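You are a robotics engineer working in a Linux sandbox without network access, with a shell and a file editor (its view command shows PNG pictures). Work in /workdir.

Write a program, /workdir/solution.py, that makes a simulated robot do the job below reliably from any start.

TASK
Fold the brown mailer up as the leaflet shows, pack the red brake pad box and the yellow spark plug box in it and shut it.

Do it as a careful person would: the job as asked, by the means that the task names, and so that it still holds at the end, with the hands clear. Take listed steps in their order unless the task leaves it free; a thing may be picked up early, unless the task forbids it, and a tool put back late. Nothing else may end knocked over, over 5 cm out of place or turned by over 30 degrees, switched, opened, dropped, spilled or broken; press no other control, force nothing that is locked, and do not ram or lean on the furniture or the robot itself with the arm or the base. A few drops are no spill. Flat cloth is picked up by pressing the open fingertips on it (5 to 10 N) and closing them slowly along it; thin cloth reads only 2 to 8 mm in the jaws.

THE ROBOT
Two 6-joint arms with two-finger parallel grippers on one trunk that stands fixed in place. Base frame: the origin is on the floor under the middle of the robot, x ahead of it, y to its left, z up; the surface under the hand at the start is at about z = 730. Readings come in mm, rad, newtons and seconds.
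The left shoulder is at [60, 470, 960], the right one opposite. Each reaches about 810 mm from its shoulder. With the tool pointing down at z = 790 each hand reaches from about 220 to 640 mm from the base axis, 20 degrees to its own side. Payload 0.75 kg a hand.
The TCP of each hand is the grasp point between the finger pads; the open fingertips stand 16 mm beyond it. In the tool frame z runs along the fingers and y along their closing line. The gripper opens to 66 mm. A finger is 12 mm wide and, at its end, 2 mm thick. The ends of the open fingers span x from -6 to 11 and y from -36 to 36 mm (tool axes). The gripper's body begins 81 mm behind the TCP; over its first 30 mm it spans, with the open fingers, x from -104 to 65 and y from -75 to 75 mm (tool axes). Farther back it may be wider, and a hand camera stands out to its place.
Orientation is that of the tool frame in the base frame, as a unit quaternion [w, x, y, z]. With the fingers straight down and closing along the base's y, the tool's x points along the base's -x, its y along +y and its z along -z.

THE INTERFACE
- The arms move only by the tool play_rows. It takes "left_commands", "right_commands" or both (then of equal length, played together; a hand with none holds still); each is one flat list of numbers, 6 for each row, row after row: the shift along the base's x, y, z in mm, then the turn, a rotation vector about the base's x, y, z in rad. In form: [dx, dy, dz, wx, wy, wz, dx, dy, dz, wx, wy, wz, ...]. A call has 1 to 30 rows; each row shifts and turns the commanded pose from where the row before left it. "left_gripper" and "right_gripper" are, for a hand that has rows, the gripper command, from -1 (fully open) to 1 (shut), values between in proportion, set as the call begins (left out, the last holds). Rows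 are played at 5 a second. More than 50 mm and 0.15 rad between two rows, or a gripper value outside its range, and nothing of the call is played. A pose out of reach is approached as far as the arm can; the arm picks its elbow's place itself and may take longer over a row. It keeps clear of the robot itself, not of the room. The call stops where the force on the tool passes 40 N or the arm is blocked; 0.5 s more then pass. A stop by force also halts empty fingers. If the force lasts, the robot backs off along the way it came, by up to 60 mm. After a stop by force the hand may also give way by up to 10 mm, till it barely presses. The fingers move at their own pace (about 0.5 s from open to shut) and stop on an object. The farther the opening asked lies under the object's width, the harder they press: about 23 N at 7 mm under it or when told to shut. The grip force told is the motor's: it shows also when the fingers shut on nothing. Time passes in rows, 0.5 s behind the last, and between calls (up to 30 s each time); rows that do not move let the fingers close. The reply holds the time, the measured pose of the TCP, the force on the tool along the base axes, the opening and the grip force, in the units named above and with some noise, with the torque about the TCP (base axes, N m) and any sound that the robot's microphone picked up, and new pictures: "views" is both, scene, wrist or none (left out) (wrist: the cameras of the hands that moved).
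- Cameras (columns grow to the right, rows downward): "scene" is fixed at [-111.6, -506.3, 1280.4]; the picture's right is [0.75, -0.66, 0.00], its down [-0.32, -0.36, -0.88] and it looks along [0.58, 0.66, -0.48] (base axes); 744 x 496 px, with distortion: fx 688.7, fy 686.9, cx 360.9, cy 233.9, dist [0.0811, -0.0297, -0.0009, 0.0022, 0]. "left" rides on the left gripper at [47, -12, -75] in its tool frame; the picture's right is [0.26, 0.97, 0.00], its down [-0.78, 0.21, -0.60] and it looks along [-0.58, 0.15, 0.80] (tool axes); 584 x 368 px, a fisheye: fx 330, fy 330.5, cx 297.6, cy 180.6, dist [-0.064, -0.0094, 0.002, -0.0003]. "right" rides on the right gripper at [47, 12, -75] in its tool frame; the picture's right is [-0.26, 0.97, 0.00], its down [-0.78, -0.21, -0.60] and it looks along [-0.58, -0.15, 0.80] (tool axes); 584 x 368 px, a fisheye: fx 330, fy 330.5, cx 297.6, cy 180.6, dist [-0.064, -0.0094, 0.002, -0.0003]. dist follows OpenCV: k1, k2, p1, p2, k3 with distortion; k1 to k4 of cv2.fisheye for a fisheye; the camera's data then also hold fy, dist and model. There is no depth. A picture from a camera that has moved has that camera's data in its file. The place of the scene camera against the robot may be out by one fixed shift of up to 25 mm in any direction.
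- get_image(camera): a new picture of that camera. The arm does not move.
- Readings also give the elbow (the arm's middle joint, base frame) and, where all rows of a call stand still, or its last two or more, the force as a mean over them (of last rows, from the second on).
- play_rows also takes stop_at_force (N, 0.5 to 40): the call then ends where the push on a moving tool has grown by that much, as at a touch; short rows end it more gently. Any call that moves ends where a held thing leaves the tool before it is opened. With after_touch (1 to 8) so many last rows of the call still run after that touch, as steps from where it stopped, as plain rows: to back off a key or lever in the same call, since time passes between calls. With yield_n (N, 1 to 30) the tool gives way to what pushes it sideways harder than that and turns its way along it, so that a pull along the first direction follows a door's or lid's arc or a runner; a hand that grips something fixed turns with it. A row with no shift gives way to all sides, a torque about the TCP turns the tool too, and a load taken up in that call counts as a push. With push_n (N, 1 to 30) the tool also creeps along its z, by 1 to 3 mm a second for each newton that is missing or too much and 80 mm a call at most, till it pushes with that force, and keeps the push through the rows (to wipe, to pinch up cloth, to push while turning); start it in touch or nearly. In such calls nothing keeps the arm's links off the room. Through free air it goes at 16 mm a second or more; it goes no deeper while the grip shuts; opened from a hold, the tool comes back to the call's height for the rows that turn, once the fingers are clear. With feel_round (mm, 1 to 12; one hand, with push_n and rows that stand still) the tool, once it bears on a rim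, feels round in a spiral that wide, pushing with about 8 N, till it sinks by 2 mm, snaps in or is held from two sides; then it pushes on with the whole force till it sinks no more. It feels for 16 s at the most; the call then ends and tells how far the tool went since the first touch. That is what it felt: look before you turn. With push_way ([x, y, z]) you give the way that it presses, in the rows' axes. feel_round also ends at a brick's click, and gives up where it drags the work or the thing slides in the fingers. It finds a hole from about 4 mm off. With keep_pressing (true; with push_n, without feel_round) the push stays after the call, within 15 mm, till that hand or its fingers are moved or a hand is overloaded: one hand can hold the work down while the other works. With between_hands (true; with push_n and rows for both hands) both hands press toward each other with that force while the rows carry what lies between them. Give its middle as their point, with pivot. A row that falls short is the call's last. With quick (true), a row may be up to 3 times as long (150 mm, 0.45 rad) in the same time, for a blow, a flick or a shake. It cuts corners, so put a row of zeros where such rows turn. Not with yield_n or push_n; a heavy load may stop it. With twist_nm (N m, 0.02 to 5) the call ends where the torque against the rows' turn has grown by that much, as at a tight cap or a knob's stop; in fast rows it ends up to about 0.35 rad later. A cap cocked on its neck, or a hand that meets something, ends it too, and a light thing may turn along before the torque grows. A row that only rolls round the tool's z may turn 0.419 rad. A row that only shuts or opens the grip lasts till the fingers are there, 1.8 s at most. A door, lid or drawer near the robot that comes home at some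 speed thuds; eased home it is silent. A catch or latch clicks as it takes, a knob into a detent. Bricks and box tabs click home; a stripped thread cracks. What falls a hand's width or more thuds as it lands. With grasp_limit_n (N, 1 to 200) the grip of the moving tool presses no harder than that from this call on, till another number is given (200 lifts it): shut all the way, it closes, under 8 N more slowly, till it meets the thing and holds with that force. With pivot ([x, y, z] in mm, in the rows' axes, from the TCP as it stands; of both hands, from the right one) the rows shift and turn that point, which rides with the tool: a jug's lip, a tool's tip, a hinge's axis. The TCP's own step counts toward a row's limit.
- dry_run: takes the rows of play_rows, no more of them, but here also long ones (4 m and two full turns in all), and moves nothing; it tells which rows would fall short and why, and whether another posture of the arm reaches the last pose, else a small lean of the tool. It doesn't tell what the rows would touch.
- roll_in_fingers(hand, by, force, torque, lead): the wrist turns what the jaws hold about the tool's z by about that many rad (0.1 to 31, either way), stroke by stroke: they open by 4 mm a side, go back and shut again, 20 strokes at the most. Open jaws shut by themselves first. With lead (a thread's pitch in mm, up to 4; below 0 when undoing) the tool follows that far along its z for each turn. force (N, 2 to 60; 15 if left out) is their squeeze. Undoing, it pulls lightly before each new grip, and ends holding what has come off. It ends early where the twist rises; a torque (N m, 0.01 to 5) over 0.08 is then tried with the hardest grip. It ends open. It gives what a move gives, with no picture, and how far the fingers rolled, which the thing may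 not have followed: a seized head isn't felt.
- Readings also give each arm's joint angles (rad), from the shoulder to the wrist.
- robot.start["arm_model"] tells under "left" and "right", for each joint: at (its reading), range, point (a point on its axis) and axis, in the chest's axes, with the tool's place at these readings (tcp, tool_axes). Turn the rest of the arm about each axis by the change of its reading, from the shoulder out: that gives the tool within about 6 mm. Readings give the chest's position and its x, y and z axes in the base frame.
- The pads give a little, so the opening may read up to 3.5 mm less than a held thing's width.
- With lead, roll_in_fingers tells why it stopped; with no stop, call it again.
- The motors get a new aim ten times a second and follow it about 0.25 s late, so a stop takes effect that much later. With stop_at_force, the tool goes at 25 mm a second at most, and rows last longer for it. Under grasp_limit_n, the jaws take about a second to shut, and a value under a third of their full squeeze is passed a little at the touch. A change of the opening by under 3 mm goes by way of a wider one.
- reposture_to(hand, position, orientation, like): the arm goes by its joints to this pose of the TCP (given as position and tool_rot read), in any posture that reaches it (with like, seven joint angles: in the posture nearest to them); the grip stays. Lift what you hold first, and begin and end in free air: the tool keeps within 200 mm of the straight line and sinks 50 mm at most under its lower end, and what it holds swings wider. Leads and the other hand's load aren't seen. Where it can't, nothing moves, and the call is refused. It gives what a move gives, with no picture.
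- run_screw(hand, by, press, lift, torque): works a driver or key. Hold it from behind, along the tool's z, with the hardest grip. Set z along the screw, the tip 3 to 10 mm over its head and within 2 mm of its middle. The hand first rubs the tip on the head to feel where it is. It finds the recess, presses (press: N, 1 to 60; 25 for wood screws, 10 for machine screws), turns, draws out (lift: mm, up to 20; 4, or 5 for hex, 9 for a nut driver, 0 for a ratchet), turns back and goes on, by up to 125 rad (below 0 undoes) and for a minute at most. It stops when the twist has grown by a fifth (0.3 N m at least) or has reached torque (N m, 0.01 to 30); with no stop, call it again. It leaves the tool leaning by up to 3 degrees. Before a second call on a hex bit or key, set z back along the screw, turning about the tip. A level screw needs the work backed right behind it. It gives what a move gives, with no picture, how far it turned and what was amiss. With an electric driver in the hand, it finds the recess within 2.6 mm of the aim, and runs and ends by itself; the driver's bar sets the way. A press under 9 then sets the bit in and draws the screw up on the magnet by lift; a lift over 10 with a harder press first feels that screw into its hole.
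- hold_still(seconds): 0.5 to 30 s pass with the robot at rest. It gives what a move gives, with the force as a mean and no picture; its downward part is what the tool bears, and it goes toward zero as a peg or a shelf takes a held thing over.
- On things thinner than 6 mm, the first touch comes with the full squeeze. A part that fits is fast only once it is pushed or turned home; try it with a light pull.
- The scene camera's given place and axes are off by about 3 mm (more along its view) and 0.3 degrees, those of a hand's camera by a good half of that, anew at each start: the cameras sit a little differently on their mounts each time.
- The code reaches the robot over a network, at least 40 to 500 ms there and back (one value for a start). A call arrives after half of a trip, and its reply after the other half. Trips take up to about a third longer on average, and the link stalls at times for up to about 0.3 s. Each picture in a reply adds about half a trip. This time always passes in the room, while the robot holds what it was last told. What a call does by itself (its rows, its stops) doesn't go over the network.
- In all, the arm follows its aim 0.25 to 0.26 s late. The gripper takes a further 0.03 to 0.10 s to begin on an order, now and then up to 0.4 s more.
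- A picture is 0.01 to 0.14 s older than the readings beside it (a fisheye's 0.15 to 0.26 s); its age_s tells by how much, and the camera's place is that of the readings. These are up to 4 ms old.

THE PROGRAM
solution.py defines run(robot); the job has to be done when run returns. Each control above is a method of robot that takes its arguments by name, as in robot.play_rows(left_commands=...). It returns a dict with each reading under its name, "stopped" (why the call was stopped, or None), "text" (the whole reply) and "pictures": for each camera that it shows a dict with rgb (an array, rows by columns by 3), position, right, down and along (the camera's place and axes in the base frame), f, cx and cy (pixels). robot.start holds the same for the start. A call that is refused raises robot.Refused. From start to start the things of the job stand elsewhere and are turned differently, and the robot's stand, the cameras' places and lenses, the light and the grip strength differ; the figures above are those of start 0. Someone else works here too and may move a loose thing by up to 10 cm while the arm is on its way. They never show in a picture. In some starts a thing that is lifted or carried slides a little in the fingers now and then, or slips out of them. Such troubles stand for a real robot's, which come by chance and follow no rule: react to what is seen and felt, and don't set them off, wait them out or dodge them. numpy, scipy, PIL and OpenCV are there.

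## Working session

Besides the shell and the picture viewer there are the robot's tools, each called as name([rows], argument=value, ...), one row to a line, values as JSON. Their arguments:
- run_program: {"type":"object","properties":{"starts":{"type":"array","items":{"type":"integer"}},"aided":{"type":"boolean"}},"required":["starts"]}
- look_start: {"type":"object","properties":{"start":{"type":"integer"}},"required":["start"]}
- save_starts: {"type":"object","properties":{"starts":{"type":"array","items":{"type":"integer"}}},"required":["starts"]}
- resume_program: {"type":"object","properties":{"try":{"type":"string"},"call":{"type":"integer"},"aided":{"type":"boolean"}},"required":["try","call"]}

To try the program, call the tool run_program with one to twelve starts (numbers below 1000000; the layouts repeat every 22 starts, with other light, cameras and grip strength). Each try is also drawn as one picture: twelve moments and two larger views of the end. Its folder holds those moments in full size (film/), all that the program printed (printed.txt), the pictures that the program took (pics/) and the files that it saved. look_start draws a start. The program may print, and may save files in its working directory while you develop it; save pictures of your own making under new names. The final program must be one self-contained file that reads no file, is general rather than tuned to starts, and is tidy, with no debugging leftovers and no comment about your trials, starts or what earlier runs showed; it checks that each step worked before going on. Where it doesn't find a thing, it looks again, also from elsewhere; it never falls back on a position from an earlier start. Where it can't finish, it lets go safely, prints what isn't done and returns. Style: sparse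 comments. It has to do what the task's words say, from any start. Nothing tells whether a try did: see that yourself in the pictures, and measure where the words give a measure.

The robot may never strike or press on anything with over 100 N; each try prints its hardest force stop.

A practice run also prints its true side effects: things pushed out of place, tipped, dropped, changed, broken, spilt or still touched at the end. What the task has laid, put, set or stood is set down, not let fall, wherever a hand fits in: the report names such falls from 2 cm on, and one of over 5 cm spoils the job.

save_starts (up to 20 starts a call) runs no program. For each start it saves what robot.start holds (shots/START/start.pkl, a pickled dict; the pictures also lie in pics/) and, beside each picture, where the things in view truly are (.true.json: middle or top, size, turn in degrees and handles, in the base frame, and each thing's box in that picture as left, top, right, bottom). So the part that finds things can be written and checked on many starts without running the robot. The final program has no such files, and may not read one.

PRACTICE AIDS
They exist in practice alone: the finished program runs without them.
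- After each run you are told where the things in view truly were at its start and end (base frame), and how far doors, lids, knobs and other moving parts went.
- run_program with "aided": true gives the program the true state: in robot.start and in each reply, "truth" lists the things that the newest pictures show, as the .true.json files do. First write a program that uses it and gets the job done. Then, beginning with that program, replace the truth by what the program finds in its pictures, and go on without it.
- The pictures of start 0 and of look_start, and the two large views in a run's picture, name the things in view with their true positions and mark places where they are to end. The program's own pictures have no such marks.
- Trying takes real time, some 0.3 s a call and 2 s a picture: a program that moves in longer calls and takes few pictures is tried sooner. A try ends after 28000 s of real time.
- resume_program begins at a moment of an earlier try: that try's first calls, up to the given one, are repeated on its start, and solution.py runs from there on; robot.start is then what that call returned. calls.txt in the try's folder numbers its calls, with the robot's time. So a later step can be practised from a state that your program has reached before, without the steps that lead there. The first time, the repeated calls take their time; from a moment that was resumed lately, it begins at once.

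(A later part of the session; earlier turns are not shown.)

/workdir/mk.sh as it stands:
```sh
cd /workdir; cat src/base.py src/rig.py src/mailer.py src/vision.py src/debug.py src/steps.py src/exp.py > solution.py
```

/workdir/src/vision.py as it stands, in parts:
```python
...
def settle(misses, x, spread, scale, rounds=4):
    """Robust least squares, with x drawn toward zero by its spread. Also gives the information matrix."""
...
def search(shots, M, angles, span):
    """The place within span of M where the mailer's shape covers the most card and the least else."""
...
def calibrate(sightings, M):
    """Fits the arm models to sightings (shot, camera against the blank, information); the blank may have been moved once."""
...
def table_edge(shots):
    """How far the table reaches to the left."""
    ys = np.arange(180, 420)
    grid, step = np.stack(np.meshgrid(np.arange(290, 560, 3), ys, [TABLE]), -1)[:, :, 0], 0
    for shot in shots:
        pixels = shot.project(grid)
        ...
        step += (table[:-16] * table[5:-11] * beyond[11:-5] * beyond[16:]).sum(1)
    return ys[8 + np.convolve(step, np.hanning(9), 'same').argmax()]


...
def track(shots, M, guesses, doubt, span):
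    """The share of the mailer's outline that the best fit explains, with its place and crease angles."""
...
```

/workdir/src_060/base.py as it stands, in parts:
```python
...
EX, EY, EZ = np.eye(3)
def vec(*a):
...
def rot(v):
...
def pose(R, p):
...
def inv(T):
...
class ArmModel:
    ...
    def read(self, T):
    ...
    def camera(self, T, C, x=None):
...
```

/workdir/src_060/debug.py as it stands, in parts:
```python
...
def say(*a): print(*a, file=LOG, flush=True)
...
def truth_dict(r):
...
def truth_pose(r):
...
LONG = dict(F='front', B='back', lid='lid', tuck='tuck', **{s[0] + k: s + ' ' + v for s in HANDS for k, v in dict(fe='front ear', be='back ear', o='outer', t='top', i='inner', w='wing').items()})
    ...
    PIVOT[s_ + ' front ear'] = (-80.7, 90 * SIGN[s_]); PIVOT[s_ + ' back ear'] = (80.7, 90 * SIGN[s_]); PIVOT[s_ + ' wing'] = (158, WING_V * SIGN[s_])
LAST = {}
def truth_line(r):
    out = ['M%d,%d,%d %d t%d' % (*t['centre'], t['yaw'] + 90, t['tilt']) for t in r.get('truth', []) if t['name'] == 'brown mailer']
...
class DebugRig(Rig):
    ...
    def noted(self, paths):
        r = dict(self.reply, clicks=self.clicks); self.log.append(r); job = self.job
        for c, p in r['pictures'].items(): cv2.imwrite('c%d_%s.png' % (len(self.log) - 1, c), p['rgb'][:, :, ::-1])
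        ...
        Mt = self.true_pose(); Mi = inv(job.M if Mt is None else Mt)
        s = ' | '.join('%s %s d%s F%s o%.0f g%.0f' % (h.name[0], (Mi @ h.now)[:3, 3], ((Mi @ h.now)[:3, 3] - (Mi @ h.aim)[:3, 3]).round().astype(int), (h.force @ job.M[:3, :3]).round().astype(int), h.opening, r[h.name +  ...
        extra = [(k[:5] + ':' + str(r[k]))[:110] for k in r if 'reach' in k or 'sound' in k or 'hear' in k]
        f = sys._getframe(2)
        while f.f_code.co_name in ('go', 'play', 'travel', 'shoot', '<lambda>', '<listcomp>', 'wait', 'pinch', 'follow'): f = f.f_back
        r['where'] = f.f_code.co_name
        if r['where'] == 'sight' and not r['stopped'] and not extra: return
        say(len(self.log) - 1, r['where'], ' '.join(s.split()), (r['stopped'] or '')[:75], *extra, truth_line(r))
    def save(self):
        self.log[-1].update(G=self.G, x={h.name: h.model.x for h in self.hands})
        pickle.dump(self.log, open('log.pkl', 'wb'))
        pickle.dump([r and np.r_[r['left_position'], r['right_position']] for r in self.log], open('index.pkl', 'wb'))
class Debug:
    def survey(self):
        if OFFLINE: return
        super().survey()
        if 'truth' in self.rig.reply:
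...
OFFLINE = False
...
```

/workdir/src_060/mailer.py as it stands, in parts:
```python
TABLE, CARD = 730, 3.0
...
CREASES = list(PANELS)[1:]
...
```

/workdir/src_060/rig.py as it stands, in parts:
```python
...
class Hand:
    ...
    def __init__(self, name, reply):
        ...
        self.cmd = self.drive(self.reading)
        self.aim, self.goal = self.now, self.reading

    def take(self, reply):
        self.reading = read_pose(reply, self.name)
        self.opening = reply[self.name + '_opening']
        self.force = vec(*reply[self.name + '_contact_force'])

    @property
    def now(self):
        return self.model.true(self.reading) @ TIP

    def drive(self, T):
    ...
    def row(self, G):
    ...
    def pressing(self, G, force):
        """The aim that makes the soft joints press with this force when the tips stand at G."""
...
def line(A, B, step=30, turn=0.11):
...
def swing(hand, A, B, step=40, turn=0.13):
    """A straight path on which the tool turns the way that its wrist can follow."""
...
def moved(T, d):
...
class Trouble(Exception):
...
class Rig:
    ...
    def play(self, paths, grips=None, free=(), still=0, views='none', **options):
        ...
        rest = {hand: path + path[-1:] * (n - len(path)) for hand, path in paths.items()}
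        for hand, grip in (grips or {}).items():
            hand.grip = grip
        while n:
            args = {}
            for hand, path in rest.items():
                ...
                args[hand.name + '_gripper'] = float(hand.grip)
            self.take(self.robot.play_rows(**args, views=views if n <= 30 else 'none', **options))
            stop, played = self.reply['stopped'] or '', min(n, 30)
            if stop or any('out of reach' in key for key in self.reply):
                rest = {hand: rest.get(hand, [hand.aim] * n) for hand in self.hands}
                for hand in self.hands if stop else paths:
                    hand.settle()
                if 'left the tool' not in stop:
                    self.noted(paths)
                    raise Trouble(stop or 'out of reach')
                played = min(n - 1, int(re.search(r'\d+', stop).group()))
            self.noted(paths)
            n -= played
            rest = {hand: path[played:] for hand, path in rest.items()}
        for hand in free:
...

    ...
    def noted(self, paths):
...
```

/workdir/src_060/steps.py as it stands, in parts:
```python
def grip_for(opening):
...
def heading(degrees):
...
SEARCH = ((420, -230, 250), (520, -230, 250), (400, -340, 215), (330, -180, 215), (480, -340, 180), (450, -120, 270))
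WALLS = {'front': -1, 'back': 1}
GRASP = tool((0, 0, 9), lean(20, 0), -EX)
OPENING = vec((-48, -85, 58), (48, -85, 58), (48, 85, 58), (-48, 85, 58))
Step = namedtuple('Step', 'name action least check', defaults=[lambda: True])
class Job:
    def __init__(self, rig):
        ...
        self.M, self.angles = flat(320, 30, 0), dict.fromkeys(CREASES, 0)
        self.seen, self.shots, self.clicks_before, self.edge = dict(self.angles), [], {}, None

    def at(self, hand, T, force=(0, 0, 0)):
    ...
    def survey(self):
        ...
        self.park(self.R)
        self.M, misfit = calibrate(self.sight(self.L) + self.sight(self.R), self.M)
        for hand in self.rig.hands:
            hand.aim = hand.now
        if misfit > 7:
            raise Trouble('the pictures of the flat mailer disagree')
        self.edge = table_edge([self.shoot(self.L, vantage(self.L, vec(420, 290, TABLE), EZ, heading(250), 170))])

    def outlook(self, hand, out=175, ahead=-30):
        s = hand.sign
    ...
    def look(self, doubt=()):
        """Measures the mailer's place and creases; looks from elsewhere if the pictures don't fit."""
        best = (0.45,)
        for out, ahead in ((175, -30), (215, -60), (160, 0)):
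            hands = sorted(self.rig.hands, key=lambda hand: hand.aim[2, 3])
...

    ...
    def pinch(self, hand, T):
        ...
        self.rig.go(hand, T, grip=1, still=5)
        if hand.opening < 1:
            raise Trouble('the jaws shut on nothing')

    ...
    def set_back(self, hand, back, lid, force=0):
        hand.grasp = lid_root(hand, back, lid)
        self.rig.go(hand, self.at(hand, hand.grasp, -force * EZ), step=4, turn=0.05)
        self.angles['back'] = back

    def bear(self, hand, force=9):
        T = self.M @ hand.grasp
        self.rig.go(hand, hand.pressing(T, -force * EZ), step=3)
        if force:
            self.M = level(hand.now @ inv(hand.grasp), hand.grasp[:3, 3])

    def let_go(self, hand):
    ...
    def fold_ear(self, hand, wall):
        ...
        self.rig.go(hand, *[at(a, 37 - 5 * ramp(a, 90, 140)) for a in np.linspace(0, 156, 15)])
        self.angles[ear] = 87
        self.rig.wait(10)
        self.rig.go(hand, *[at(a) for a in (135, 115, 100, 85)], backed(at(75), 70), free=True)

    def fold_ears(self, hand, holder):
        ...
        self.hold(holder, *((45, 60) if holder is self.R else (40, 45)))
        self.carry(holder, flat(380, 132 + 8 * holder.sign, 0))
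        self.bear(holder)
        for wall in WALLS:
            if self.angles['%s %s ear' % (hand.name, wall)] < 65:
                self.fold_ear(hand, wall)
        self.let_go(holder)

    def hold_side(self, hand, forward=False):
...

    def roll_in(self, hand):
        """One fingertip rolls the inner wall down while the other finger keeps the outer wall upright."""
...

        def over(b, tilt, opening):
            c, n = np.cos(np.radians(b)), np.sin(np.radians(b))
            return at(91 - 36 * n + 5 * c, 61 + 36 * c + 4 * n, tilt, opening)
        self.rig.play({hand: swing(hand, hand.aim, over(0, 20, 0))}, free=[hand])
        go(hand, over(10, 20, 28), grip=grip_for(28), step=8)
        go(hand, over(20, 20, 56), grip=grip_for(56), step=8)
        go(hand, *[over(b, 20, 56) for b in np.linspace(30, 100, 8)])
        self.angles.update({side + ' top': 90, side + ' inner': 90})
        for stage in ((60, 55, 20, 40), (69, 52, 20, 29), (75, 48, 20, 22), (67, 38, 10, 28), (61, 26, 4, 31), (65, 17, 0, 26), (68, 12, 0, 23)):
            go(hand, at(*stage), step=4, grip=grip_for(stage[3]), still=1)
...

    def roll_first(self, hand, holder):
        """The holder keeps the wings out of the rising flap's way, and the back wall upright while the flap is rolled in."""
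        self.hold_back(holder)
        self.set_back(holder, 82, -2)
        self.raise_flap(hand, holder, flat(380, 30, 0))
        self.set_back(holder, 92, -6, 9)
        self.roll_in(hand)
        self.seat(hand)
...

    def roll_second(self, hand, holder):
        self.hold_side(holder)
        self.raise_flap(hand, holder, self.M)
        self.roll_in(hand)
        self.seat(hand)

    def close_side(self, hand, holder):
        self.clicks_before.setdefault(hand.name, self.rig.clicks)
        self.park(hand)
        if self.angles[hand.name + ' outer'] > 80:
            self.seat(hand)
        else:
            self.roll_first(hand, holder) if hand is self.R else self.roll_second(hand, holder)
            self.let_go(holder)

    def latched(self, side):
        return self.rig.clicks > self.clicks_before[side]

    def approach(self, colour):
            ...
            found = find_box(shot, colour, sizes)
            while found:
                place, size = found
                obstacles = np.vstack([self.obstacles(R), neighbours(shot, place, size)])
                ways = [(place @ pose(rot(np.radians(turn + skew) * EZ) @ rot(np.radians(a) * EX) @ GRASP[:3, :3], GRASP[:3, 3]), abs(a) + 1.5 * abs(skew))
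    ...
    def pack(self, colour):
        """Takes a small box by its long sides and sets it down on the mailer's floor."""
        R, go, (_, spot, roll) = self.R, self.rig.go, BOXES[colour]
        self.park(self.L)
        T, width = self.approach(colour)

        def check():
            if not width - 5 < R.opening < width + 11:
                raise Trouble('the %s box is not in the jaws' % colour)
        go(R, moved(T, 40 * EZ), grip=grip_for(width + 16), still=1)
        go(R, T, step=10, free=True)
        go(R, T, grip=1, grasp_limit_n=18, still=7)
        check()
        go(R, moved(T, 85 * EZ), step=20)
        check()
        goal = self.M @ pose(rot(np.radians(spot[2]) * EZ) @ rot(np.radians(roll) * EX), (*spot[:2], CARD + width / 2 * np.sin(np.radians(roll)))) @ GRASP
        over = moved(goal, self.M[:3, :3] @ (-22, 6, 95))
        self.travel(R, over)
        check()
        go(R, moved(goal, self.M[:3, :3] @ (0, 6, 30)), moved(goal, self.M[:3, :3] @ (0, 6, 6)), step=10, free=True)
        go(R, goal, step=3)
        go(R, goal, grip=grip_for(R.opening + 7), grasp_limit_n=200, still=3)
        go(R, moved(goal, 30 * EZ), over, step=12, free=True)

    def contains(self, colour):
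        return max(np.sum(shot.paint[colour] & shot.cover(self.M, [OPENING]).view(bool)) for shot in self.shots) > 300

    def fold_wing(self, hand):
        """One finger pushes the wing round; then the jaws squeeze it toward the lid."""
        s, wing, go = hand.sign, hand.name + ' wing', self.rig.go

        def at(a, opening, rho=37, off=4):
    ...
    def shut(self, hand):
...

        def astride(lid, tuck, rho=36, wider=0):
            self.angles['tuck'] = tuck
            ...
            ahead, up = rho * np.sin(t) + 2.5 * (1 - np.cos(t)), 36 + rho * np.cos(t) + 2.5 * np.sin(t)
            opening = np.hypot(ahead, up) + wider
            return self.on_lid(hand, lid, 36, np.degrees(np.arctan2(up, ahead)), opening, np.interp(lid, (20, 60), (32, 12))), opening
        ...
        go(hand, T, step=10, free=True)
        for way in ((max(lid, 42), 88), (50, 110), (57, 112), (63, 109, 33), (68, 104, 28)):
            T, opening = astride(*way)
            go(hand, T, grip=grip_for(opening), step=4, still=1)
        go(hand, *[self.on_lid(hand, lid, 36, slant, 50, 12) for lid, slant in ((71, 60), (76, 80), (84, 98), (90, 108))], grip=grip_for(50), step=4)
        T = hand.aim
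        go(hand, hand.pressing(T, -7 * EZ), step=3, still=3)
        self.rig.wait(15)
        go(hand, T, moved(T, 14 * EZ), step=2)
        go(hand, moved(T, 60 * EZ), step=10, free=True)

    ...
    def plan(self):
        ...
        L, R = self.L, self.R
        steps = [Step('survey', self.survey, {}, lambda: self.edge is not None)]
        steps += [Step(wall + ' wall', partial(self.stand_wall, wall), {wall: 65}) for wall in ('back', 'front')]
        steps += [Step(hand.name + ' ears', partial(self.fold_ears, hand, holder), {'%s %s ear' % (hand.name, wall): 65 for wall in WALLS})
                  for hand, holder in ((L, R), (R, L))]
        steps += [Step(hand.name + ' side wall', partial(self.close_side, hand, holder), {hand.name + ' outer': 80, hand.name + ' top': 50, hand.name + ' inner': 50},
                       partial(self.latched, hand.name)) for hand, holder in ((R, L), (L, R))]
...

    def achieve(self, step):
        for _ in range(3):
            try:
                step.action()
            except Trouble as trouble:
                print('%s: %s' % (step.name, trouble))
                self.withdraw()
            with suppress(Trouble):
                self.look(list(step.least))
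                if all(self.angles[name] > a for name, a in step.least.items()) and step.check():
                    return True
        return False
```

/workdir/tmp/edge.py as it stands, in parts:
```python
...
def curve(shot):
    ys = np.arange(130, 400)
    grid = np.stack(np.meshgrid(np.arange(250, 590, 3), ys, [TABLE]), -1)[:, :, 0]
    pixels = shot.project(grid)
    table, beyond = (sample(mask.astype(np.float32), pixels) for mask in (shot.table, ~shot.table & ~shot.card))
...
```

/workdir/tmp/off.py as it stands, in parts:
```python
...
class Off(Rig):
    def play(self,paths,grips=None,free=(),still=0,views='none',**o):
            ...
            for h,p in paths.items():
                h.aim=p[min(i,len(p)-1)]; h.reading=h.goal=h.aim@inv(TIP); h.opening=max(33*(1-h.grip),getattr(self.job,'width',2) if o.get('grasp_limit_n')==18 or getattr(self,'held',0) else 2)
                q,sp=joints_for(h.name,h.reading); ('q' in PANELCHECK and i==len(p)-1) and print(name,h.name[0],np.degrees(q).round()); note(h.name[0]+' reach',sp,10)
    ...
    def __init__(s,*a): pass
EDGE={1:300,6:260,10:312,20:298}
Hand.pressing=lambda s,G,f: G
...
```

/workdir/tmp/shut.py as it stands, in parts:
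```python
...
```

```bash
cd /workdir && python3 - <<'E'
def edit(p,*pairs):
    s=open(p).read()
    for a,b in pairs:
        assert s.count(a)==1,(p,a,s.count(a))
        s=s.replace(a,b)
    open(p,'w').write(s)

edit('src/rig.py',
('''        self.force = vec(*reply[self.name + '_contact_force'])
''','''        self.holding = self.grip == 1 and self.opening > 1 and reply[self.name + '_gripper_force'] > 5
'''),
('''        self.aim, self.goal = self.now, self.reading

    def take''','''        self.aim, self.goal, self.anchor = self.now, self.reading, self.reading

    def take'''),
('''        for hand, grip in (grips or {}).items():
            hand.grip = grip
        while n:
''','''        for hand, grip in (grips or {}).items():
            hand.grip = grip
        while n:
'''),
('''            self.take(self.robot.play_rows(**args, views=views if n <= 30 else 'none', **options))
            stop, played = self.reply['stopped'] or '', min(n, 30)
            if stop or any('out of reach' in key for key in self.reply):
                rest = {hand: rest.get(hand, [hand.aim] * n) for hand in self.hands}
                for hand in self.hands if stop else paths:
                    hand.settle()
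                if 'left the tool' not in stop:
                    self.noted(paths)
                    raise Trouble(stop or 'out of reach')
                played = min(n - 1, int(re.search(r'\\d+', stop).group()))
            self.noted(paths)
            n -= played
''','''            self.call(self.robot.play_rows, rest, **args, views=views if n <= 30 else 'none', **options)
            stop, played = self.reply['stopped'] or '', min(n, 30)
            if stop and 'left the tool' not in stop or any('out of reach' in key for key in self.reply):
                raise Trouble(stop or 'out of reach')
            if stop:
                rest = {hand: rest.get(hand, [hand.aim] * n) for hand in self.hands}
                played = min(n - 1, int(re.search(r'\\d+', stop).group()))
                for hand in self.hands:
                    hand.settle()
            n -= played
'''),
('''    def take(self, reply):
        self.reply = reply
        self.clicks += 'click' in str(reply.get('heard'))
        for hand in self.hands:
            hand.take(reply)

    def wait(self, seconds):
        self.take(self.robot.hold_still(seconds=seconds))
''','''    def call(self, control, moving=(), **args):
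        """Uses a control of the robot and checks that no hand has lost its hold meanwhile."""
        holders = [hand for hand in self.hands if hand.holding and hand.grip == 1]
        try:
            self.reply = control(**args)
        except self.robot.Refused as refusal:
            raise Trouble(str(refusal))
        self.clicks += 'click' in str(self.reply.get('heard'))
        for hand in self.hands:
            hand.take(self.reply)
            if hand in moving:
                hand.anchor = hand.reading
        self.noted(moving)
        for hand in holders:
            if hand.opening < 1 or np.linalg.norm((hand.reading - hand.anchor)[:3, 3]) > 11:
                raise Trouble('the %s hand has lost its hold' % hand.name)

    def wait(self, seconds):
        self.call(self.robot.hold_still, seconds=seconds)
'''))

edit('src/vision.py',
('''    ys = np.arange(180, 420)
    grid, step = np.stack(np.meshgrid(np.arange(290, 560, 3), ys, [TABLE]), -1)[:, :, 0], 0
''','''    ys = np.arange(130, 400)
    grid, step = np.stack(np.meshgrid(np.arange(250, 590, 3), ys, [TABLE]), -1)[:, :, 0], 0
'''),
('''    return ys[8 + np.convolve(step, np.hanning(9), 'same').argmax()]
''','''    if step.max() < 100:
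        raise Trouble("the table's edge is not seen")
    return ys[8 + np.convolve(step, np.hanning(9), 'same').argmax()] - 2
'''))

edit('src/steps.py',
('''        self.seen, self.shots, self.clicks_before, self.edge = dict(self.angles), [], {}, None
''','''        self.seen, self.shots, self.clicks_before, self.ears, self.edge = dict(self.angles), [], {}, set(), None
'''),
('''        self.M, misfit = calibrate(self.sight(self.L) + self.sight(self.R), self.M)
''','''        sightings = self.sight(self.L) + self.sight(self.R)
        self.M, misfit = calibrate(sightings, self.M)
'''),
('''        self.edge = table_edge([self.shoot(self.L, vantage(self.L, vec(420, 290, TABLE), EZ, heading(250), 170))])
''','''        for shot, _, _ in sightings:
            shot.camera = shot.hand.model.camera(shot.reading, shot.given)
        self.edge = table_edge([shot for shot, _, _ in sightings])
'''),
("        best = (0.45,)\n","        best = (0.58,)\n"),
('''        for hand in self.rig.hands:
            if hand.now[2, 3] < TABLE + 175:
                with suppress(Trouble):
                    hand.settle()
                    self.rig.go(hand, hand.aim, grip=grip_for(np.clip(hand.opening + 12, 26, 66)), grasp_limit_n=200, still=3)
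                    self.rig.go(hand, backed(hand.aim, 60), moved(backed(hand.aim, 70), 40 * EZ), step=15, free=True)
''','''        self.rig.relax()
        for hand in sorted(self.rig.hands, key=lambda hand: hand.holding):
            if hand.now[2, 3] < TABLE + 175:
                with suppress(Trouble):
                    self.rig.go(hand, hand.aim, grip=grip_for(np.clip(hand.opening + 12, 26, 66)), grasp_limit_n=200, still=3)
                    self.rig.go(hand, backed(hand.aim, 60), moved(backed(hand.aim, 70), 40 * EZ), step=15, free=True)
'''),
('''        if hand.opening < 1:
            raise Trouble('the jaws shut on nothing')''','''        if not hand.holding:
            raise Trouble('the jaws shut on nothing')'''),
('''        self.rig.go(hand, self.at(hand, hand.grasp, -force * EZ), step=4, turn=0.05)
        self.angles['back'] = back

    def bear(self, hand, force=9):
        T = self.M @ hand.grasp
        self.rig.go(hand, hand.pressing(T, -force * EZ), step=3)
        if force:
            self.M = level(hand.now @ inv(hand.grasp), hand.grasp[:3, 3])
''','''        self.bear(hand, force)
        self.angles['back'] = back

    def bear(self, hand, force=9):
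        """Presses the pinched mailer onto the table; the hand's reading then tells where it stands."""
        self.rig.go(hand, self.at(hand, hand.grasp, -force * EZ), step=3, turn=0.05)
        if hand.now[2, 3] < TABLE + hand.grasp[2, 3] - 8:
            raise Trouble('the %s hand has slid down the wall' % hand.name)
        if force:
            self.M = level(hand.now @ inv(hand.grasp), hand.grasp[:3, 3])
'''),
('''        self.angles[ear] = 87
        self.rig.wait(10)
''','''        self.angles[ear] = 87
        self.rig.wait(10)
        self.ears.add(ear)
'''),
('''        self.carry(holder, flat(380, 132 + 8 * holder.sign, 0))
        self.bear(holder)
        for wall in WALLS:
            if self.angles['%s %s ear' % (hand.name, wall)] < 65:
                self.fold_ear(hand, wall)
        self.let_go(holder)
''','''        self.carry(holder, flat(380, min(132 + 8 * holder.sign, self.edge - 95), 0))
        self.bear(holder)
        for wall in self.open_ears(hand):
            self.fold_ear(hand, wall)
        self.let_go(holder)

    def open_ears(self, hand):
        ears = {wall: '%s %s ear' % (hand.name, wall) for wall in WALLS}
        return [wall for wall, ear in ears.items() if ear not in self.ears or self.angles[ear] < 65]
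'''),
('''        def over(b, tilt, opening):
            c, n = np.cos(np.radians(b)), np.sin(np.radians(b))
            return at(91 - 36 * n + 5 * c, 61 + 36 * c + 4 * n, tilt, opening)
        self.rig.play({hand: swing(hand, hand.aim, over(0, 20, 0))}, free=[hand])
        go(hand, over(10, 20, 28), grip=grip_for(28), step=8)
        go(hand, over(20, 20, 56), grip=grip_for(56), step=8)
        go(hand, *[over(b, 20, 56) for b in np.linspace(30, 100, 8)])
        self.angles.update({side + ' top': 90, side + ' inner': 90})
''','''        def over(bend, opening, outer=90, tilt=20, off=0):
            (c, n), (w, z) = heading(bend + outer - 90)[:2], 59.5 * heading(outer)[:2]
            return at(91 + w - 36 * n + (5 + off) * c, 1.5 + z + 36 * c + (4 + off) * n, tilt, opening)
        outer, bend = self.angles[side + ' outer'], self.bend(side)
        if bend < HOOKED:
            self.rig.play({hand: swing(hand, hand.aim, over(0, 0))}, free=[hand])
            go(hand, over(10, 28), grip=grip_for(28), step=8)
            go(hand, over(20, 56), grip=grip_for(56), step=8)
            go(hand, *[over(b, 56) for b in np.linspace(30, 100, 8)])
        else:
            first = over(bend, 56, outer, 27, 14)
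            self.travel(hand, backed(first, 50), first, opening=56)
            go(hand, *[over(b, 56, a, tilt) for b, a, tilt in np.linspace((bend, outer, 27), (100, 90, 20), 10)], step=6)
        self.angles.update({side + ' outer': 90, side + ' top': 90, side + ' inner': 90})
'''),
('''        self.set_back(holder, 82, -2)
        self.raise_flap(hand, holder, flat(380, 30, 0))
        self.set_back(holder, 92, -6, 9)
''','''        if self.bend(hand.name) < HOOKED:
            self.set_back(holder, 82, -2)
            self.raise_flap(hand, holder, flat(380, 30, 0))
        self.set_back(holder, 88.5, -4, 9)
'''),
('''        self.hold_side(holder)
        self.raise_flap(hand, holder, self.M)
''','''        self.hold_side(holder)
        if self.bend(hand.name) < HOOKED:
            self.raise_flap(hand, holder, self.M)
        else:
            self.bear(holder)
'''),
('''    def latched(self, side):
''','''    def bend(self, side):
        return self.angles[side + ' top'] + self.angles[side + ' inner']

    def latched(self, side):
'''),
("WALLS = {'front': -1, 'back': 1}\n","WALLS = {'front': -1, 'back': 1}\nHOOKED = 45\n"),
('''            while found:
                place, size = found
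''','''            for _ in range(3):
                if not found:
                    break
                place, size = found
'''),
('''        R, go, (_, spot, roll) = self.R, self.rig.go, BOXES[colour]
        self.park(self.L)
        T, width = self.approach(colour)

        def check():
            if not width - 5 < R.opening < width + 11:
                raise Trouble('the %s box is not in the jaws' % colour)
        go(R, moved(T, 40 * EZ), grip=grip_for(width + 16), still=1)
        go(R, T, step=10, free=True)
        go(R, T, grip=1, grasp_limit_n=18, still=7)
        check()
        go(R, moved(T, 85 * EZ), step=20)
        check()
        goal = self.M @ pose(rot(np.radians(spot[2]) * EZ) @ rot(np.radians(roll) * EX), (*spot[:2], CARD + width / 2 * np.sin(np.radians(roll)))) @ GRASP
        over = moved(goal, self.M[:3, :3] @ (-22, 6, 95))
        self.travel(R, over)
        check()
        go(R, moved(goal, self.M[:3, :3] @ (0, 6, 30)), moved(goal, self.M[:3, :3] @ (0, 6, 6)), step=10, free=True)
        go(R, goal, step=3)
        go(R, goal, grip=grip_for(R.opening + 7), grasp_limit_n=200, still=3)
        go(R, moved(goal, 30 * EZ), over, step=12, free=True)
''','''        R, go, (_, spot, roll) = self.R, self.rig.go, BOXES[colour]
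        self.park(self.L)
        T, width = self.approach(colour)
        goal = self.M @ pose(rot(np.radians(spot[2]) * EZ) @ rot(np.radians(roll) * EX), (*spot[:2], CARD + width / 2 * np.sin(np.radians(roll)))) @ GRASP
        near = lambda *d: moved(goal, self.M[:3, :3] @ d)
        go(R, moved(T, 40 * EZ), grip=grip_for(width + 16), still=1)
        go(R, T, step=10, free=True)
        go(R, T, grip=1, grasp_limit_n=18, still=7)
        if not width - 5 < R.opening < width + 11:
            raise Trouble('the %s box is not in the jaws' % colour)
        try:
            go(R, moved(T, 85 * EZ), step=20)
            self.travel(R, near(-22, 6, 95))
            go(R, near(0, 6, 30), near(0, 6, 6), step=10, free=True)
        except Trouble:
            if R.holding:
                self.put_back(T)
            raise
        go(R, goal, step=3)
        go(R, goal, grip=grip_for(R.opening + 7), grasp_limit_n=200, still=3)
        go(R, near(0, 0, 30), near(-22, 6, 95), step=12, free=True)

    def put_back(self, T):
        R = self.R
        self.rig.relax()
        self.rig.go(R, moved(R.aim, max(0, TABLE + 105 - R.aim[2, 3]) * EZ), step=15)
        self.travel(R, moved(T, 85 * EZ))
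        self.rig.go(R, T, step=8)
'''),
('''        for way in ((max(lid, 42), 88), (50, 110), (57, 112), (63, 109, 33), (68, 104, 28)):
''','''        for way in ((max(lid, 39), 90), (max(lid, 44), 112), (49, 124), (56, 124), (63, 117, 33), (68, 106, 28)):
'''),
('''        T = hand.aim
        go(hand, hand.pressing(T, -7 * EZ), step=3, still=3)
''','''        T = hand.aim
        if hand.now[2, 3] > T[2, 3] + 6.5:
            raise Trouble('the tuck has not gone in')
        go(hand, hand.pressing(T, -7 * EZ), step=3, still=3)
'''),
('''        steps += [Step(hand.name + ' ears', partial(self.fold_ears, hand, holder), {'%s %s ear' % (hand.name, wall): 65 for wall in WALLS})
                  for hand, holder in ((L, R), (R, L))]
''','''        steps += [Step(hand.name + ' ears', partial(self.fold_ears, hand, holder), {'%s %s ear' % (hand.name, wall): 65 for wall in WALLS},
                       lambda hand=hand: not self.open_ears(hand)) for hand, holder in ((L, R), (R, L))]
'''),
('''    def achieve(self, step):
        for _ in range(3):
            try:
                step.action()
            except Trouble as trouble:
                print('%s: %s' % (step.name, trouble))
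                self.withdraw()
            with suppress(Trouble):
                self.look(list(step.least))
                if all(self.angles[name] > a for name, a in step.least.items()) and step.check():
                    return True
        return False
''','''    def attempt(self, name, action):
        try:
            action()
            return True
        except Trouble as trouble:
            print('%s: %s' % (name, trouble))
            self.withdraw()

    def achieve(self, step):
        """Works at a step until a fresh look shows it done; never goes on without having seen the mailer."""
        for _ in range(4):
            self.attempt(step.name, step.action)
            if self.edge is None:
                continue
            if not any(self.attempt(step.name, partial(self.look, list(step.least))) for _ in range(2)):
                break
            if all(self.angles[name] > a for name, a in step.least.items()) and step.check():
                return True
        return False
'''),
("Step('survey', self.survey, {}, lambda: self.edge is not None)","Step('survey', self.survey, {})"),
)
E
grep -n "settle()" src/*.py | grep -v "rig[01]\|crack"; sed -n '/^class Rig/,$p' src/rig.py
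```

```text
src/rig.py:145:                    hand.settle()
class Rig:
    def __init__(self, robot):
        self.robot, self.reply, self.clicks = robot, robot.start, 0
        self.left, self.right = self.hands = [Hand(h, robot.start) for h in HANDS]

    def play(self, paths, grips=None, free=(), still=0, views='none', **options):
        """Plays the paths together. Hands named in free end clear of everything."""
        n = max(len(p) for p in paths.values()) + still
        rest = {hand: path + path[-1:] * (n - len(path)) for hand, path in paths.items()}
        for hand, grip in (grips or {}).items():
            hand.grip = grip
        while n:
            args = {}
            for hand, path in rest.items():
                args[hand.name + '_commands'] = [float(x) for G in path[:30] for x in hand.row(G)]
                args[hand.name + '_gripper'] = float(hand.grip)
            self.call(self.robot.play_rows, rest, **args, views=views if n <= 30 else 'none', **options)
            stop, played = self.reply['stopped'] or '', min(n, 30)
            if stop and 'left the tool' not in stop or any('out of reach' in key for key in self.reply):
                raise Trouble(stop or 'out of reach')
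            if stop:
                rest = {hand: rest.get(hand, [hand.aim] * n) for hand in self.hands}
                played = min(n - 1, int(re.search(r'\d+', stop).group()))
                for hand in self.hands:
                    hand.settle()
            n -= played
            rest = {hand: path[played:] for hand, path in rest.items()}
        for hand in free:
            if np.linalg.norm((hand.now - hand.aim)[:3, 3]) > 14:
                raise Trouble('the %s hand is held up' % hand.name)
            hand.trim()

    def call(self, control, moving=(), **args):
        """Uses a control of the robot and checks that no hand has lost its hold meanwhile."""
        holders = [hand for hand in self.hands if hand.holding and hand.grip == 1]
        try:
            self.reply = control(**args)
        except self.robot.Refused as refusal:
            raise Trouble(str(refusal))
        self.clicks += 'click' in str(self.reply.get('heard'))
        for hand in self.hands:
            hand.take(self.reply)
            if hand in moving:
                hand.anchor = hand.reading
        self.noted(moving)
        for hand in holders:
            if hand.opening < 1 or np.linalg.norm((hand.reading - hand.anchor)[:3, 3]) > 11:
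                raise Trouble('the %s hand has lost its hold' % hand.name)

    def wait(self, seconds):
        self.call(self.robot.hold_still, seconds=seconds)

    def noted(self, paths):
        pass

    def go(self, hand, *points, step=30, turn=0.11, grip=None, free=False, **options):
        return self.play({hand: through(hand.aim, points, step, turn)}, None if grip is None else {hand: grip}, [hand] * free, **options)
```

```bash
cd /workdir && cat > tmp/ed.py <<'E'
def edit(p,*pairs):
    s=open(p).read()
    for a,b in pairs:
        assert s.count(a)==1,(p,a,s.count(a))
        s=s.replace(a,b)
    open(p,'w').write(s)
E
python3 - <<'E'
exec(open('/workdir/tmp/ed.py').read())
s=open('src/rig.py').read()
a=s.index("        while n:\n"); b=s.index("        for hand in free:")
s=s[:a]+'''        while n:
            args, aims, played = {}, {hand: [hand.aim] * n for hand in self.hands}, min(n, 30)
            for hand, path in rest.items():
                args[hand.name + '_commands'] = [float(x) for G in path[:30] for x in hand.row(G)]
                args[hand.name + '_gripper'] = float(hand.grip)
            self.call(self.robot.play_rows, rest, **args, views=views if n <= 30 else 'none', **options)
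            if self.reply['stopped']:
                rest, played = {**aims, **rest}, min(n - 1, int(re.search(r'\\d+', self.reply['stopped']).group()))
            n -= played
            rest = {hand: path[played:] for hand, path in rest.items()}
'''+s[b:]
a=s.index("    def call(self"); b=s.index("    def wait(self")
s=s[:a]+'''    def call(self, control, moving=(), **args):
        """Uses a control of the robot. Card that merely leaves open jaws is no trouble; other stops and a lost hold are."""
        holders = [hand for hand in self.hands if hand.holding and hand.grip == 1]
        try:
            self.reply = control(**args)
            stop = self.reply['stopped']
            short = any('out of reach' in key for key in self.reply)
        except self.robot.Refused as refusal:
            stop, short = str(refusal), False
        self.clicks += 'click' in str(self.reply.get('heard'))
        for hand in self.hands:
            hand.take(self.reply)
            if stop or short and hand in moving:
                hand.settle()
            if hand in moving:
                hand.anchor = hand.reading
        self.noted(moving)
        if short or stop and 'left the tool' not in stop:
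            raise Trouble(stop or 'out of reach')
        for hand in holders:
            if hand.opening < 1 or np.linalg.norm((hand.reading - hand.anchor)[:3, 3]) > 11:
                raise Trouble('the %s hand has lost its hold' % hand.name)

    def relax(self):
        """Takes all push off the arms."""
        with suppress(Trouble):
            self.play({hand: line(hand.aim, hand.now, 8) for hand in self.hands})

'''+s[b:]
open('src/rig.py','w').write(s)
edit('src/steps.py',
("HOOKED = 45\n","# Angles of lid and tuck, and the fingertip's place on the tuck, as the tuck is steered in.\nTUCKING = ((39, 90, 36), (44, 112, 36), (49, 124, 36), (56, 124, 36), (63, 117, 33), (68, 106, 28))\n"),
('''        for way in ((max(lid, 39), 90), (max(lid, 44), 112), (49, 124), (56, 124), (63, 117, 33), (68, 106, 28)):
            T, opening = astride(*way)
''','''        for lower, *way in TUCKING:
            T, opening = astride(max(lid, lower), *way)
'''),
('''        def astride(lid, tuck, rho=36, wider=0):''','''        def astride(lid, tuck, rho=36):'''),
("np.hypot(ahead, up) + wider","np.hypot(ahead, up)"),
('''        outer, bend = self.angles[side + ' outer'], self.bend(side)
        if bend < HOOKED:
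            self.rig.play({hand: swing(hand, hand.aim, over(0, 0))}, free=[hand])
            go(hand, over(10, 28), grip=grip_for(28), step=8)
            go(hand, over(20, 56), grip=grip_for(56), step=8)
            go(hand, *[over(b, 56) for b in np.linspace(30, 100, 8)])
        else:
            first = over(bend, 56, outer, 27, 14)
            self.travel(hand, backed(first, 50), first, opening=56)
            go(hand, *[over(b, 56, a, tilt) for b, a, tilt in np.linspace((bend, outer, 27), (100, 90, 20), 10)], step=6)
''','''        if hook:
            first = over(hook[0], 56, hook[1], 24, 14)
            self.travel(hand, backed(first, 50), first, opening=56)
            go(hand, *[over(bend, 56, outer, tilt) for bend, outer, tilt in np.linspace((*hook, 24), (100, 90, 20), 10)], step=6)
        else:
            self.rig.play({hand: swing(hand, hand.aim, over(0, 0))}, free=[hand])
            go(hand, over(10, 28), grip=grip_for(28), step=8)
            go(hand, over(20, 56), grip=grip_for(56), step=8)
            go(hand, *[over(bend, 56) for bend in np.linspace(30, 100, 8)])
'''),
("    def roll_in(self, hand):","    def roll_in(self, hand, hook):"),
('''    def roll_first(self, hand, holder):''','''    def roll_first(self, hand, holder, hook):'''),
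('''        if self.bend(hand.name) < HOOKED:
            self.set_back(holder, 82, -2)''','''        if not hook:
            self.set_back(holder, 82, -2)'''),
('''        self.set_back(holder, 88.5, -4, 9)
        self.roll_in(hand)''','''        self.set_back(holder, 88.5, -4, 9)
        self.roll_in(hand, hook)'''),
('''    def roll_second(self, hand, holder):
        self.hold_side(holder)
        if self.bend(hand.name) < HOOKED:
            self.raise_flap(hand, holder, self.M)
        else:
            self.bear(holder)
        self.roll_in(hand)''','''    def roll_second(self, hand, holder, hook):
        self.hold_side(holder)
        if hook:
            self.bear(holder)
        else:
            self.raise_flap(hand, holder, self.M)
        self.roll_in(hand, hook)'''),
('''        self.clicks_before.setdefault(hand.name, self.rig.clicks)
        self.park(hand)
        if self.angles[hand.name + ' outer'] > 80:
            self.seat(hand)
        else:
            self.roll_first(hand, holder) if hand is self.R else self.roll_second(hand, holder)
            self.let_go(holder)

    def bend(self, side):
        return self.angles[side + ' top'] + self.angles[side + ' inner']
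''','''        """Goes on from how the side flap is found: flat, half rolled into a hook, or rolled in but not latched."""
        outer, top, inner = (self.angles[hand.name + part] for part in (' outer', ' top', ' inner'))
        self.clicks_before.setdefault(hand.name, self.rig.clicks)
        self.park(hand)
        if outer > 80:
            return self.seat(hand)
        roll = self.roll_first if hand is self.R else self.roll_second
        roll(hand, holder, (top + inner, outer) if outer > 30 and top + inner > 45 else None)
        self.let_go(holder)
'''))
edit('src/debug.py',
('''        say(len(self.log) - 1, r['where'],''','''        key = r['where'], list(paths)[0].name[0] if paths else 'w'
        COUNT[key] = COUNT.get(key, 0) + 1
        say(len(self.log) - 1, r['where'],'''),
(''' *extra, truth_line(r))
''',''' *extra, truth_line(r))
        fault = FAULTS.get((*key, COUNT[key]))
        if fault: say('# FAULT', key); fault(self)
'''),
('''    def wait(self, seconds):
        super().wait(seconds); self.noted([h for h in self.hands if h.now[2, 3] < 900])
''',''),
('''        r = dict(self.reply, clicks=self.clicks);''','''        waiting = not paths; shown = paths or [h for h in self.hands if h.now[2, 3] < 900]
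        r = dict(self.reply, clicks=self.clicks);'''),
("r[h.name + '_gripper_force']) for h in paths)","r[h.name + '_gripper_force']) for h in shown)"),
("in ('go', 'play', 'travel',","in ('call', 'go', 'play', 'travel',"),
("LAST = {}\n","LAST, COUNT, FAULTS = {}, {}, {}\n"),
('''class Debug:
''','''class Debug:
    def withdraw(self):
        say('# trouble', str(sys.exc_info()[1])[:60]); super().withdraw()
'''))
E
cat > src/exp.py <<'E'


STATE, STATES = None, []
FIRST, LAST_STEP = 0, 99
def abort(rig): raise Trouble('injected')
def loose(rig): globals().update(GOOD=TUCKING, TUCKING=((42, 88, 36), (50, 100, 36), (57, 100, 36), (63, 100, 33), (68, 100, 28)))
def mend(rig): globals().update(TUCKING=GOOD)
def drop(rig): rig.go(rig.right, rig.right.aim, grip=-1, still=3); raise Trouble('injected drop')
SAB = {('shut', 'l', 1): loose, ('shut', 'l', 4): mend}
PLAN = {133: {('roll_in', 'r', 7): abort}, 134: {('roll_in', 'l', 11): abort}, 138: {('roll_in', 'r', 4): abort, ('pack', 'r', 5): abort},
        142: SAB, 145: {('fold_ear', 'l', 7): abort, ('roll_in', 'l', 4): abort}, 147: {('pack', 'r', 4): drop},
        148: {('roll_in', 'r', 12): abort}, 149: {**SAB, ('fold_wing', 'r', 7): abort}, 150: {('stand_wall', 'l', 1): abort, ('crease_lid', 'l', 5): abort}}
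def script(j):
    if not OFFLINE: FAULTS.update(PLAN.get(int(os.getcwd().split('start')[-1]), {}))
    for k, step in enumerate(j.plan()):
        if FIRST <= k <= LAST_STEP:
            say('# STEP', k, step.name)
            if OFFLINE:
                if HOOK and 'side' in step.name:
                    n = step.name.split()[0]; j.angles.update({n + ' outer': HOOK[0], n + ' top': HOOK[1]}); j.M = flat(372, 38, HOOK[2])
                step.action(); j.look()
            elif not j.achieve(step): raise Trouble(step.name + ' not done')
HOOK = eval(os.environ.get('HOOK', 'None'))
E
sed -i 's/EDGE={1:300,6:260,10:312,20:298}/EDGE={5:240,6:245,14:245,19:245,12:188}/; s/h.aim=p\[min(i,len(p)-1)\];/h.aim=p[min(i,len(p)-1)]; h.holding=True;/' tmp/off.py; sh mk.sh
(python3 tmp/off.py 12 > tmp/o1.txt 2>&1 &  HOOK='(50,100,-4)' python3 tmp/off.py 1 > tmp/o2.txt 2>&1 & HOOK='(45,55,2)' python3 tmp/off.py 1 > tmp/o3.txt 2>&1; wait); cut -c1-260 tmp/o1.txt; echo; grep "roll_in" tmp/o2.txt tmp/o3.txt | cut -c1-400; nproc
```

```text
fold_ear<1055 [l d405/left_wing 4 @12 x1] [r d405/right_wing 4 @12 x1]
roll_in<1154 [hands rail/rail 18 @12 x1]
pack<1396 [thing f/red br 7 @12 x1] [r rail/lid 0 @12 x1]
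fold_wing<1264 [r rail/right_wing 4 @12 x1] [l rail/left_wing 4 @12 x1]
square_up<1396 [l wrist 14 @12 x1]
time 685

tmp/o2.txt:roll_in<1154 [l limit6 -3 @1 x1] [hands rail/rail 18 @1 x1]
tmp/o3.txt:roll_in<1144 [r limit6 5 @1 x1]
tmp/o3.txt:roll_in<1154 [l limit6 -4 @1 x1] [hands rail/rail 18 @1 x1]
2
```

```bash
cd /workdir && python3 - <<'E'
exec(open('/workdir/tmp/ed.py').read())
edit('src/steps.py',
("def over(bend, opening, outer=90, tilt=20, off=0):","def over(bend, opening, outer=90, off=0):"),
("(4 + off) * n, tilt, opening)","(4 + off) * n, 20, opening)"),
("over(hook[0], 56, hook[1], 24, 14)","over(hook[0], 56, hook[1], 14)"),
("[over(bend, 56, outer, tilt) for bend, outer, tilt in np.linspace((*hook, 24), (100, 90, 20), 10)]","[over(bend, 56, outer) for bend, outer in np.linspace(hook, (100, 90), 10)]"))
E
sh mk.sh; (HOOK='(50,100,-4)' python3 tmp/off.py 1 v q > tmp/o2.txt 2>&1 & HOOK='(45,55,2)' python3 tmp/off.py 1 > tmp/o3.txt 2>&1; wait); grep "roll_in" tmp/o2.txt tmp/o3.txt | cut -c1-200
```

```text
tmp/o2.txt:roll_in:1109<roll_first r [  51.   24.  110.    3.   23. -130.]
tmp/o2.txt:roll_in:1110<roll_first r [  55.   33.   99.   -1.   25. -122.]
tmp/o2.txt:roll_in:1118<roll_first r [  55.   34.   98.   -1.   25. -122.]
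tmp/o2.txt:roll_in:1118<roll_first r [  55.   33.   99.   -1.   24. -122.]
tmp/o2.txt:roll_in:1118<roll_first r [  55.   33.  100.   -1.   23. -123.]
tmp/o2.txt:roll_in:1118<roll_first r [  57.   38.   90.  -11.   37. -112.]
tmp/o2.txt:roll_in:1118<roll_first r [  59.   43.   83.  -14.   45. -108.]
tmp/o2.txt:roll_in:1118<roll_first r [  60.   45.   80.  -15.   50. -107.]
tmp/o2.txt:roll_in:1118<roll_first r [  60.   46.   80.  -15.   50. -107.]
tmp/o2.txt:roll_in:1119<roll_first r [  59.   44.   82.  -16.   49. -107.]
tmp/o2.txt:roll_in:1121<roll_first r [  59.   44.   82.  -16.   49. -107.]
tmp/o2.txt:roll_in:1122<roll_first r [  59.   45.   83.  -16.   47. -106.]
tmp/o2.txt:roll_in:1123<roll_first r [  59.   45.   83.  -16.   47. -106.]
tmp/o2.txt:roll_in:1126<roll_first r [  59.   44.   83.  -15.   49. -107.]
tmp/o2.txt:roll_in:1121<roll_first r [  59.   44.   83.  -15.   49. -107.]
tmp/o2.txt:roll_in:1122<roll_first r [  59.   45.   83.  -16.   47. -106.]
tmp/o2.txt:roll_in:1123<roll_first r [  59.   45.   83.  -16.   47. -106.]
tmp/o2.txt:roll_in:1127<roll_first r [  59.   45.   83.  -16.   47. -106.]
tmp/o2.txt:roll_in:1128<roll_first r [  61.   37.   84.  -15.   54. -107.]
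tmp/o2.txt:roll_in:1109<roll_second l [  39.   19.  119.   24.   22. -169.]
tmp/o2.txt:roll_in:1110<roll_second l [  45.   27.  112.   19.   20. -158.]
tmp/o2.txt:roll_in:1118<roll_second l [  45.   27.  111.   19.   20. -157.]
tmp/o2.txt:roll_in:1118<roll_second l [  45.   27.  112.   19.   20. -158.]
tmp/o2.txt:roll_in:1118<roll_second l [  45.   27.  112.   20.   19. -159.]
tmp/o2.txt:roll_in:1118<roll_second l [  49.   30.  106.   -5.   28. -132.]
tmp/o2.txt:roll_in:1118<roll_second l [  52.   34.  101.  -12.   34. -123.]
tmp/o2.txt:roll_in:1118<roll_second l [  53.   36.   99.  -16.   38. -119.]
tmp/o2.txt:roll_in:1118<roll_second l [  53.   36.   99.  -16.   37. -119.]
tmp/o2.txt:roll_in:1119<roll_second l [  52.   35.  101.  -16.   36. -119.]
tmp/o2.txt:roll_in:1121<roll_second l [  52.   35.  101.  -16.   36. -119.]
tmp/o2.txt:roll_in:1122<roll_second l [  52.   37.  101.  -17.   35. -119.]
tmp/o2.txt:roll_in:1123<roll_second l [  52.   37.  101.  -17.   35. -119.]
tmp/o2.txt:roll_in:1126<roll_second l [  52.   35.  101.  -16.   37. -119.]
tmp/o2.txt:roll_in:1121<roll_second l [  52.   35.  101.  -16.   37. -119.]
tmp/o2.txt:roll_in:1122<roll_second l [  52.   37.  101.  -17.   35. -119.]
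tmp/o2.txt:roll_in:1123<roll_second l [  52.   37.  101.  -17.   35. -119.]
tmp/o2.txt:roll_in:1127<roll_second l [  52.   37.  101.  -17.   35. -119.]
tmp/o2.txt:roll_in:1128<roll_second l [  54.   27.  103.  -15.   43. -120.]
tmp/o2.txt:roll_in:1109<roll_second [l limit6 5 @1 x1]
tmp/o2.txt:roll_in:1110<roll_second [l limit6 5 @1 x1]
tmp/o2.txt:roll_in:1118<roll_second [hands rail/rail 18 @1 x1]
tmp/o3.txt:roll_in<1154 [hands rail/rail 18 @1 x1]
```

```bash
cd /workdir && cat > tmp/trk2.py <<'E'
exec(open('/workdir/tmp/v.py').read())
say=lambda *a: None
for run in sys.argv[1:]:
    log=load(run); G=log[-1]['G']; out=[]; Mt=None; pend={}; A=dict.fromkeys(CREASES,0)
    for i,r in enumerate(log):
        if not i: continue
        T=truth_pose(r); Mt=Mt if T is None else G@T; A.update({LONG[k]:v for k,v in truth_dict(r).items()})
        if r['where']=='look' and r['pictures']:
            n=list(r['pictures'])[0]
            if not pend: job=r['job']
            pend[n]=shot_of(log,i,n)
            if len(pend)==2:
                q,M,ang=track(list(pend.values()),job['M'],(job['angles'],job['seen']),[],30); e=xyt(inv(Mt)@M)
                out.append('%d:%.2f'%(i,q)+(str(e.round()) if abs(e).max()>2 else '')); pend={}
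        elif r['where']!='look': pend={}
    print(run,' '.join(out),flush=True)
E
(python3 tmp/trk2.py 060_start122 060_start124 > tmp/o1.txt & python3 tmp/trk2.py 060_start115 060_start121 > tmp/o2.txt; wait); cat tmp/o1.txt tmp/o2.txt | cut -c1-700
```

```text
060_start122 26:0.93 34:0.93 36:0.93 38:0.92 46:0.92 48:0.93 50:0.91 62:0.86 64:0.89 66:0.84 77:0.87 79:0.85 81:0.86 89:0.85 91:0.84 93:0.83 95:0.84 97:0.84 99:0.84 111:0.49[-459. -141. -102.]
060_start124 26:0.93 34:0.91 46:0.86 57:0.90 79:0.90 101:0.91 145:0.92 185:0.91 202:0.92 218:0.92 252:0.90 277:0.90 301:0.93 316:0.93 328:0.94[-3. -1.  0.]
060_start115 26:0.94 34:0.88 36:0.89 38:0.89 50:0.90 52:0.91 54:0.89 65:0.91 67:0.88 69:0.87 91:0.88 93:0.87 95:0.89 117:0.91 119:0.89 121:0.88 164:0.93 205:0.91 220:0.93 235:0.90 269:0.93 294:0.91 318:0.92 333:0.94 345:0.92
060_start121 26:0.93 34:0.88 46:0.89 57:0.88 79:0.91 101:0.89 145:0.90 189:0.84 233:0.89 277:0.88
```

```bash
cd /workdir
sh mk.sh
```

```text
(no output)
```

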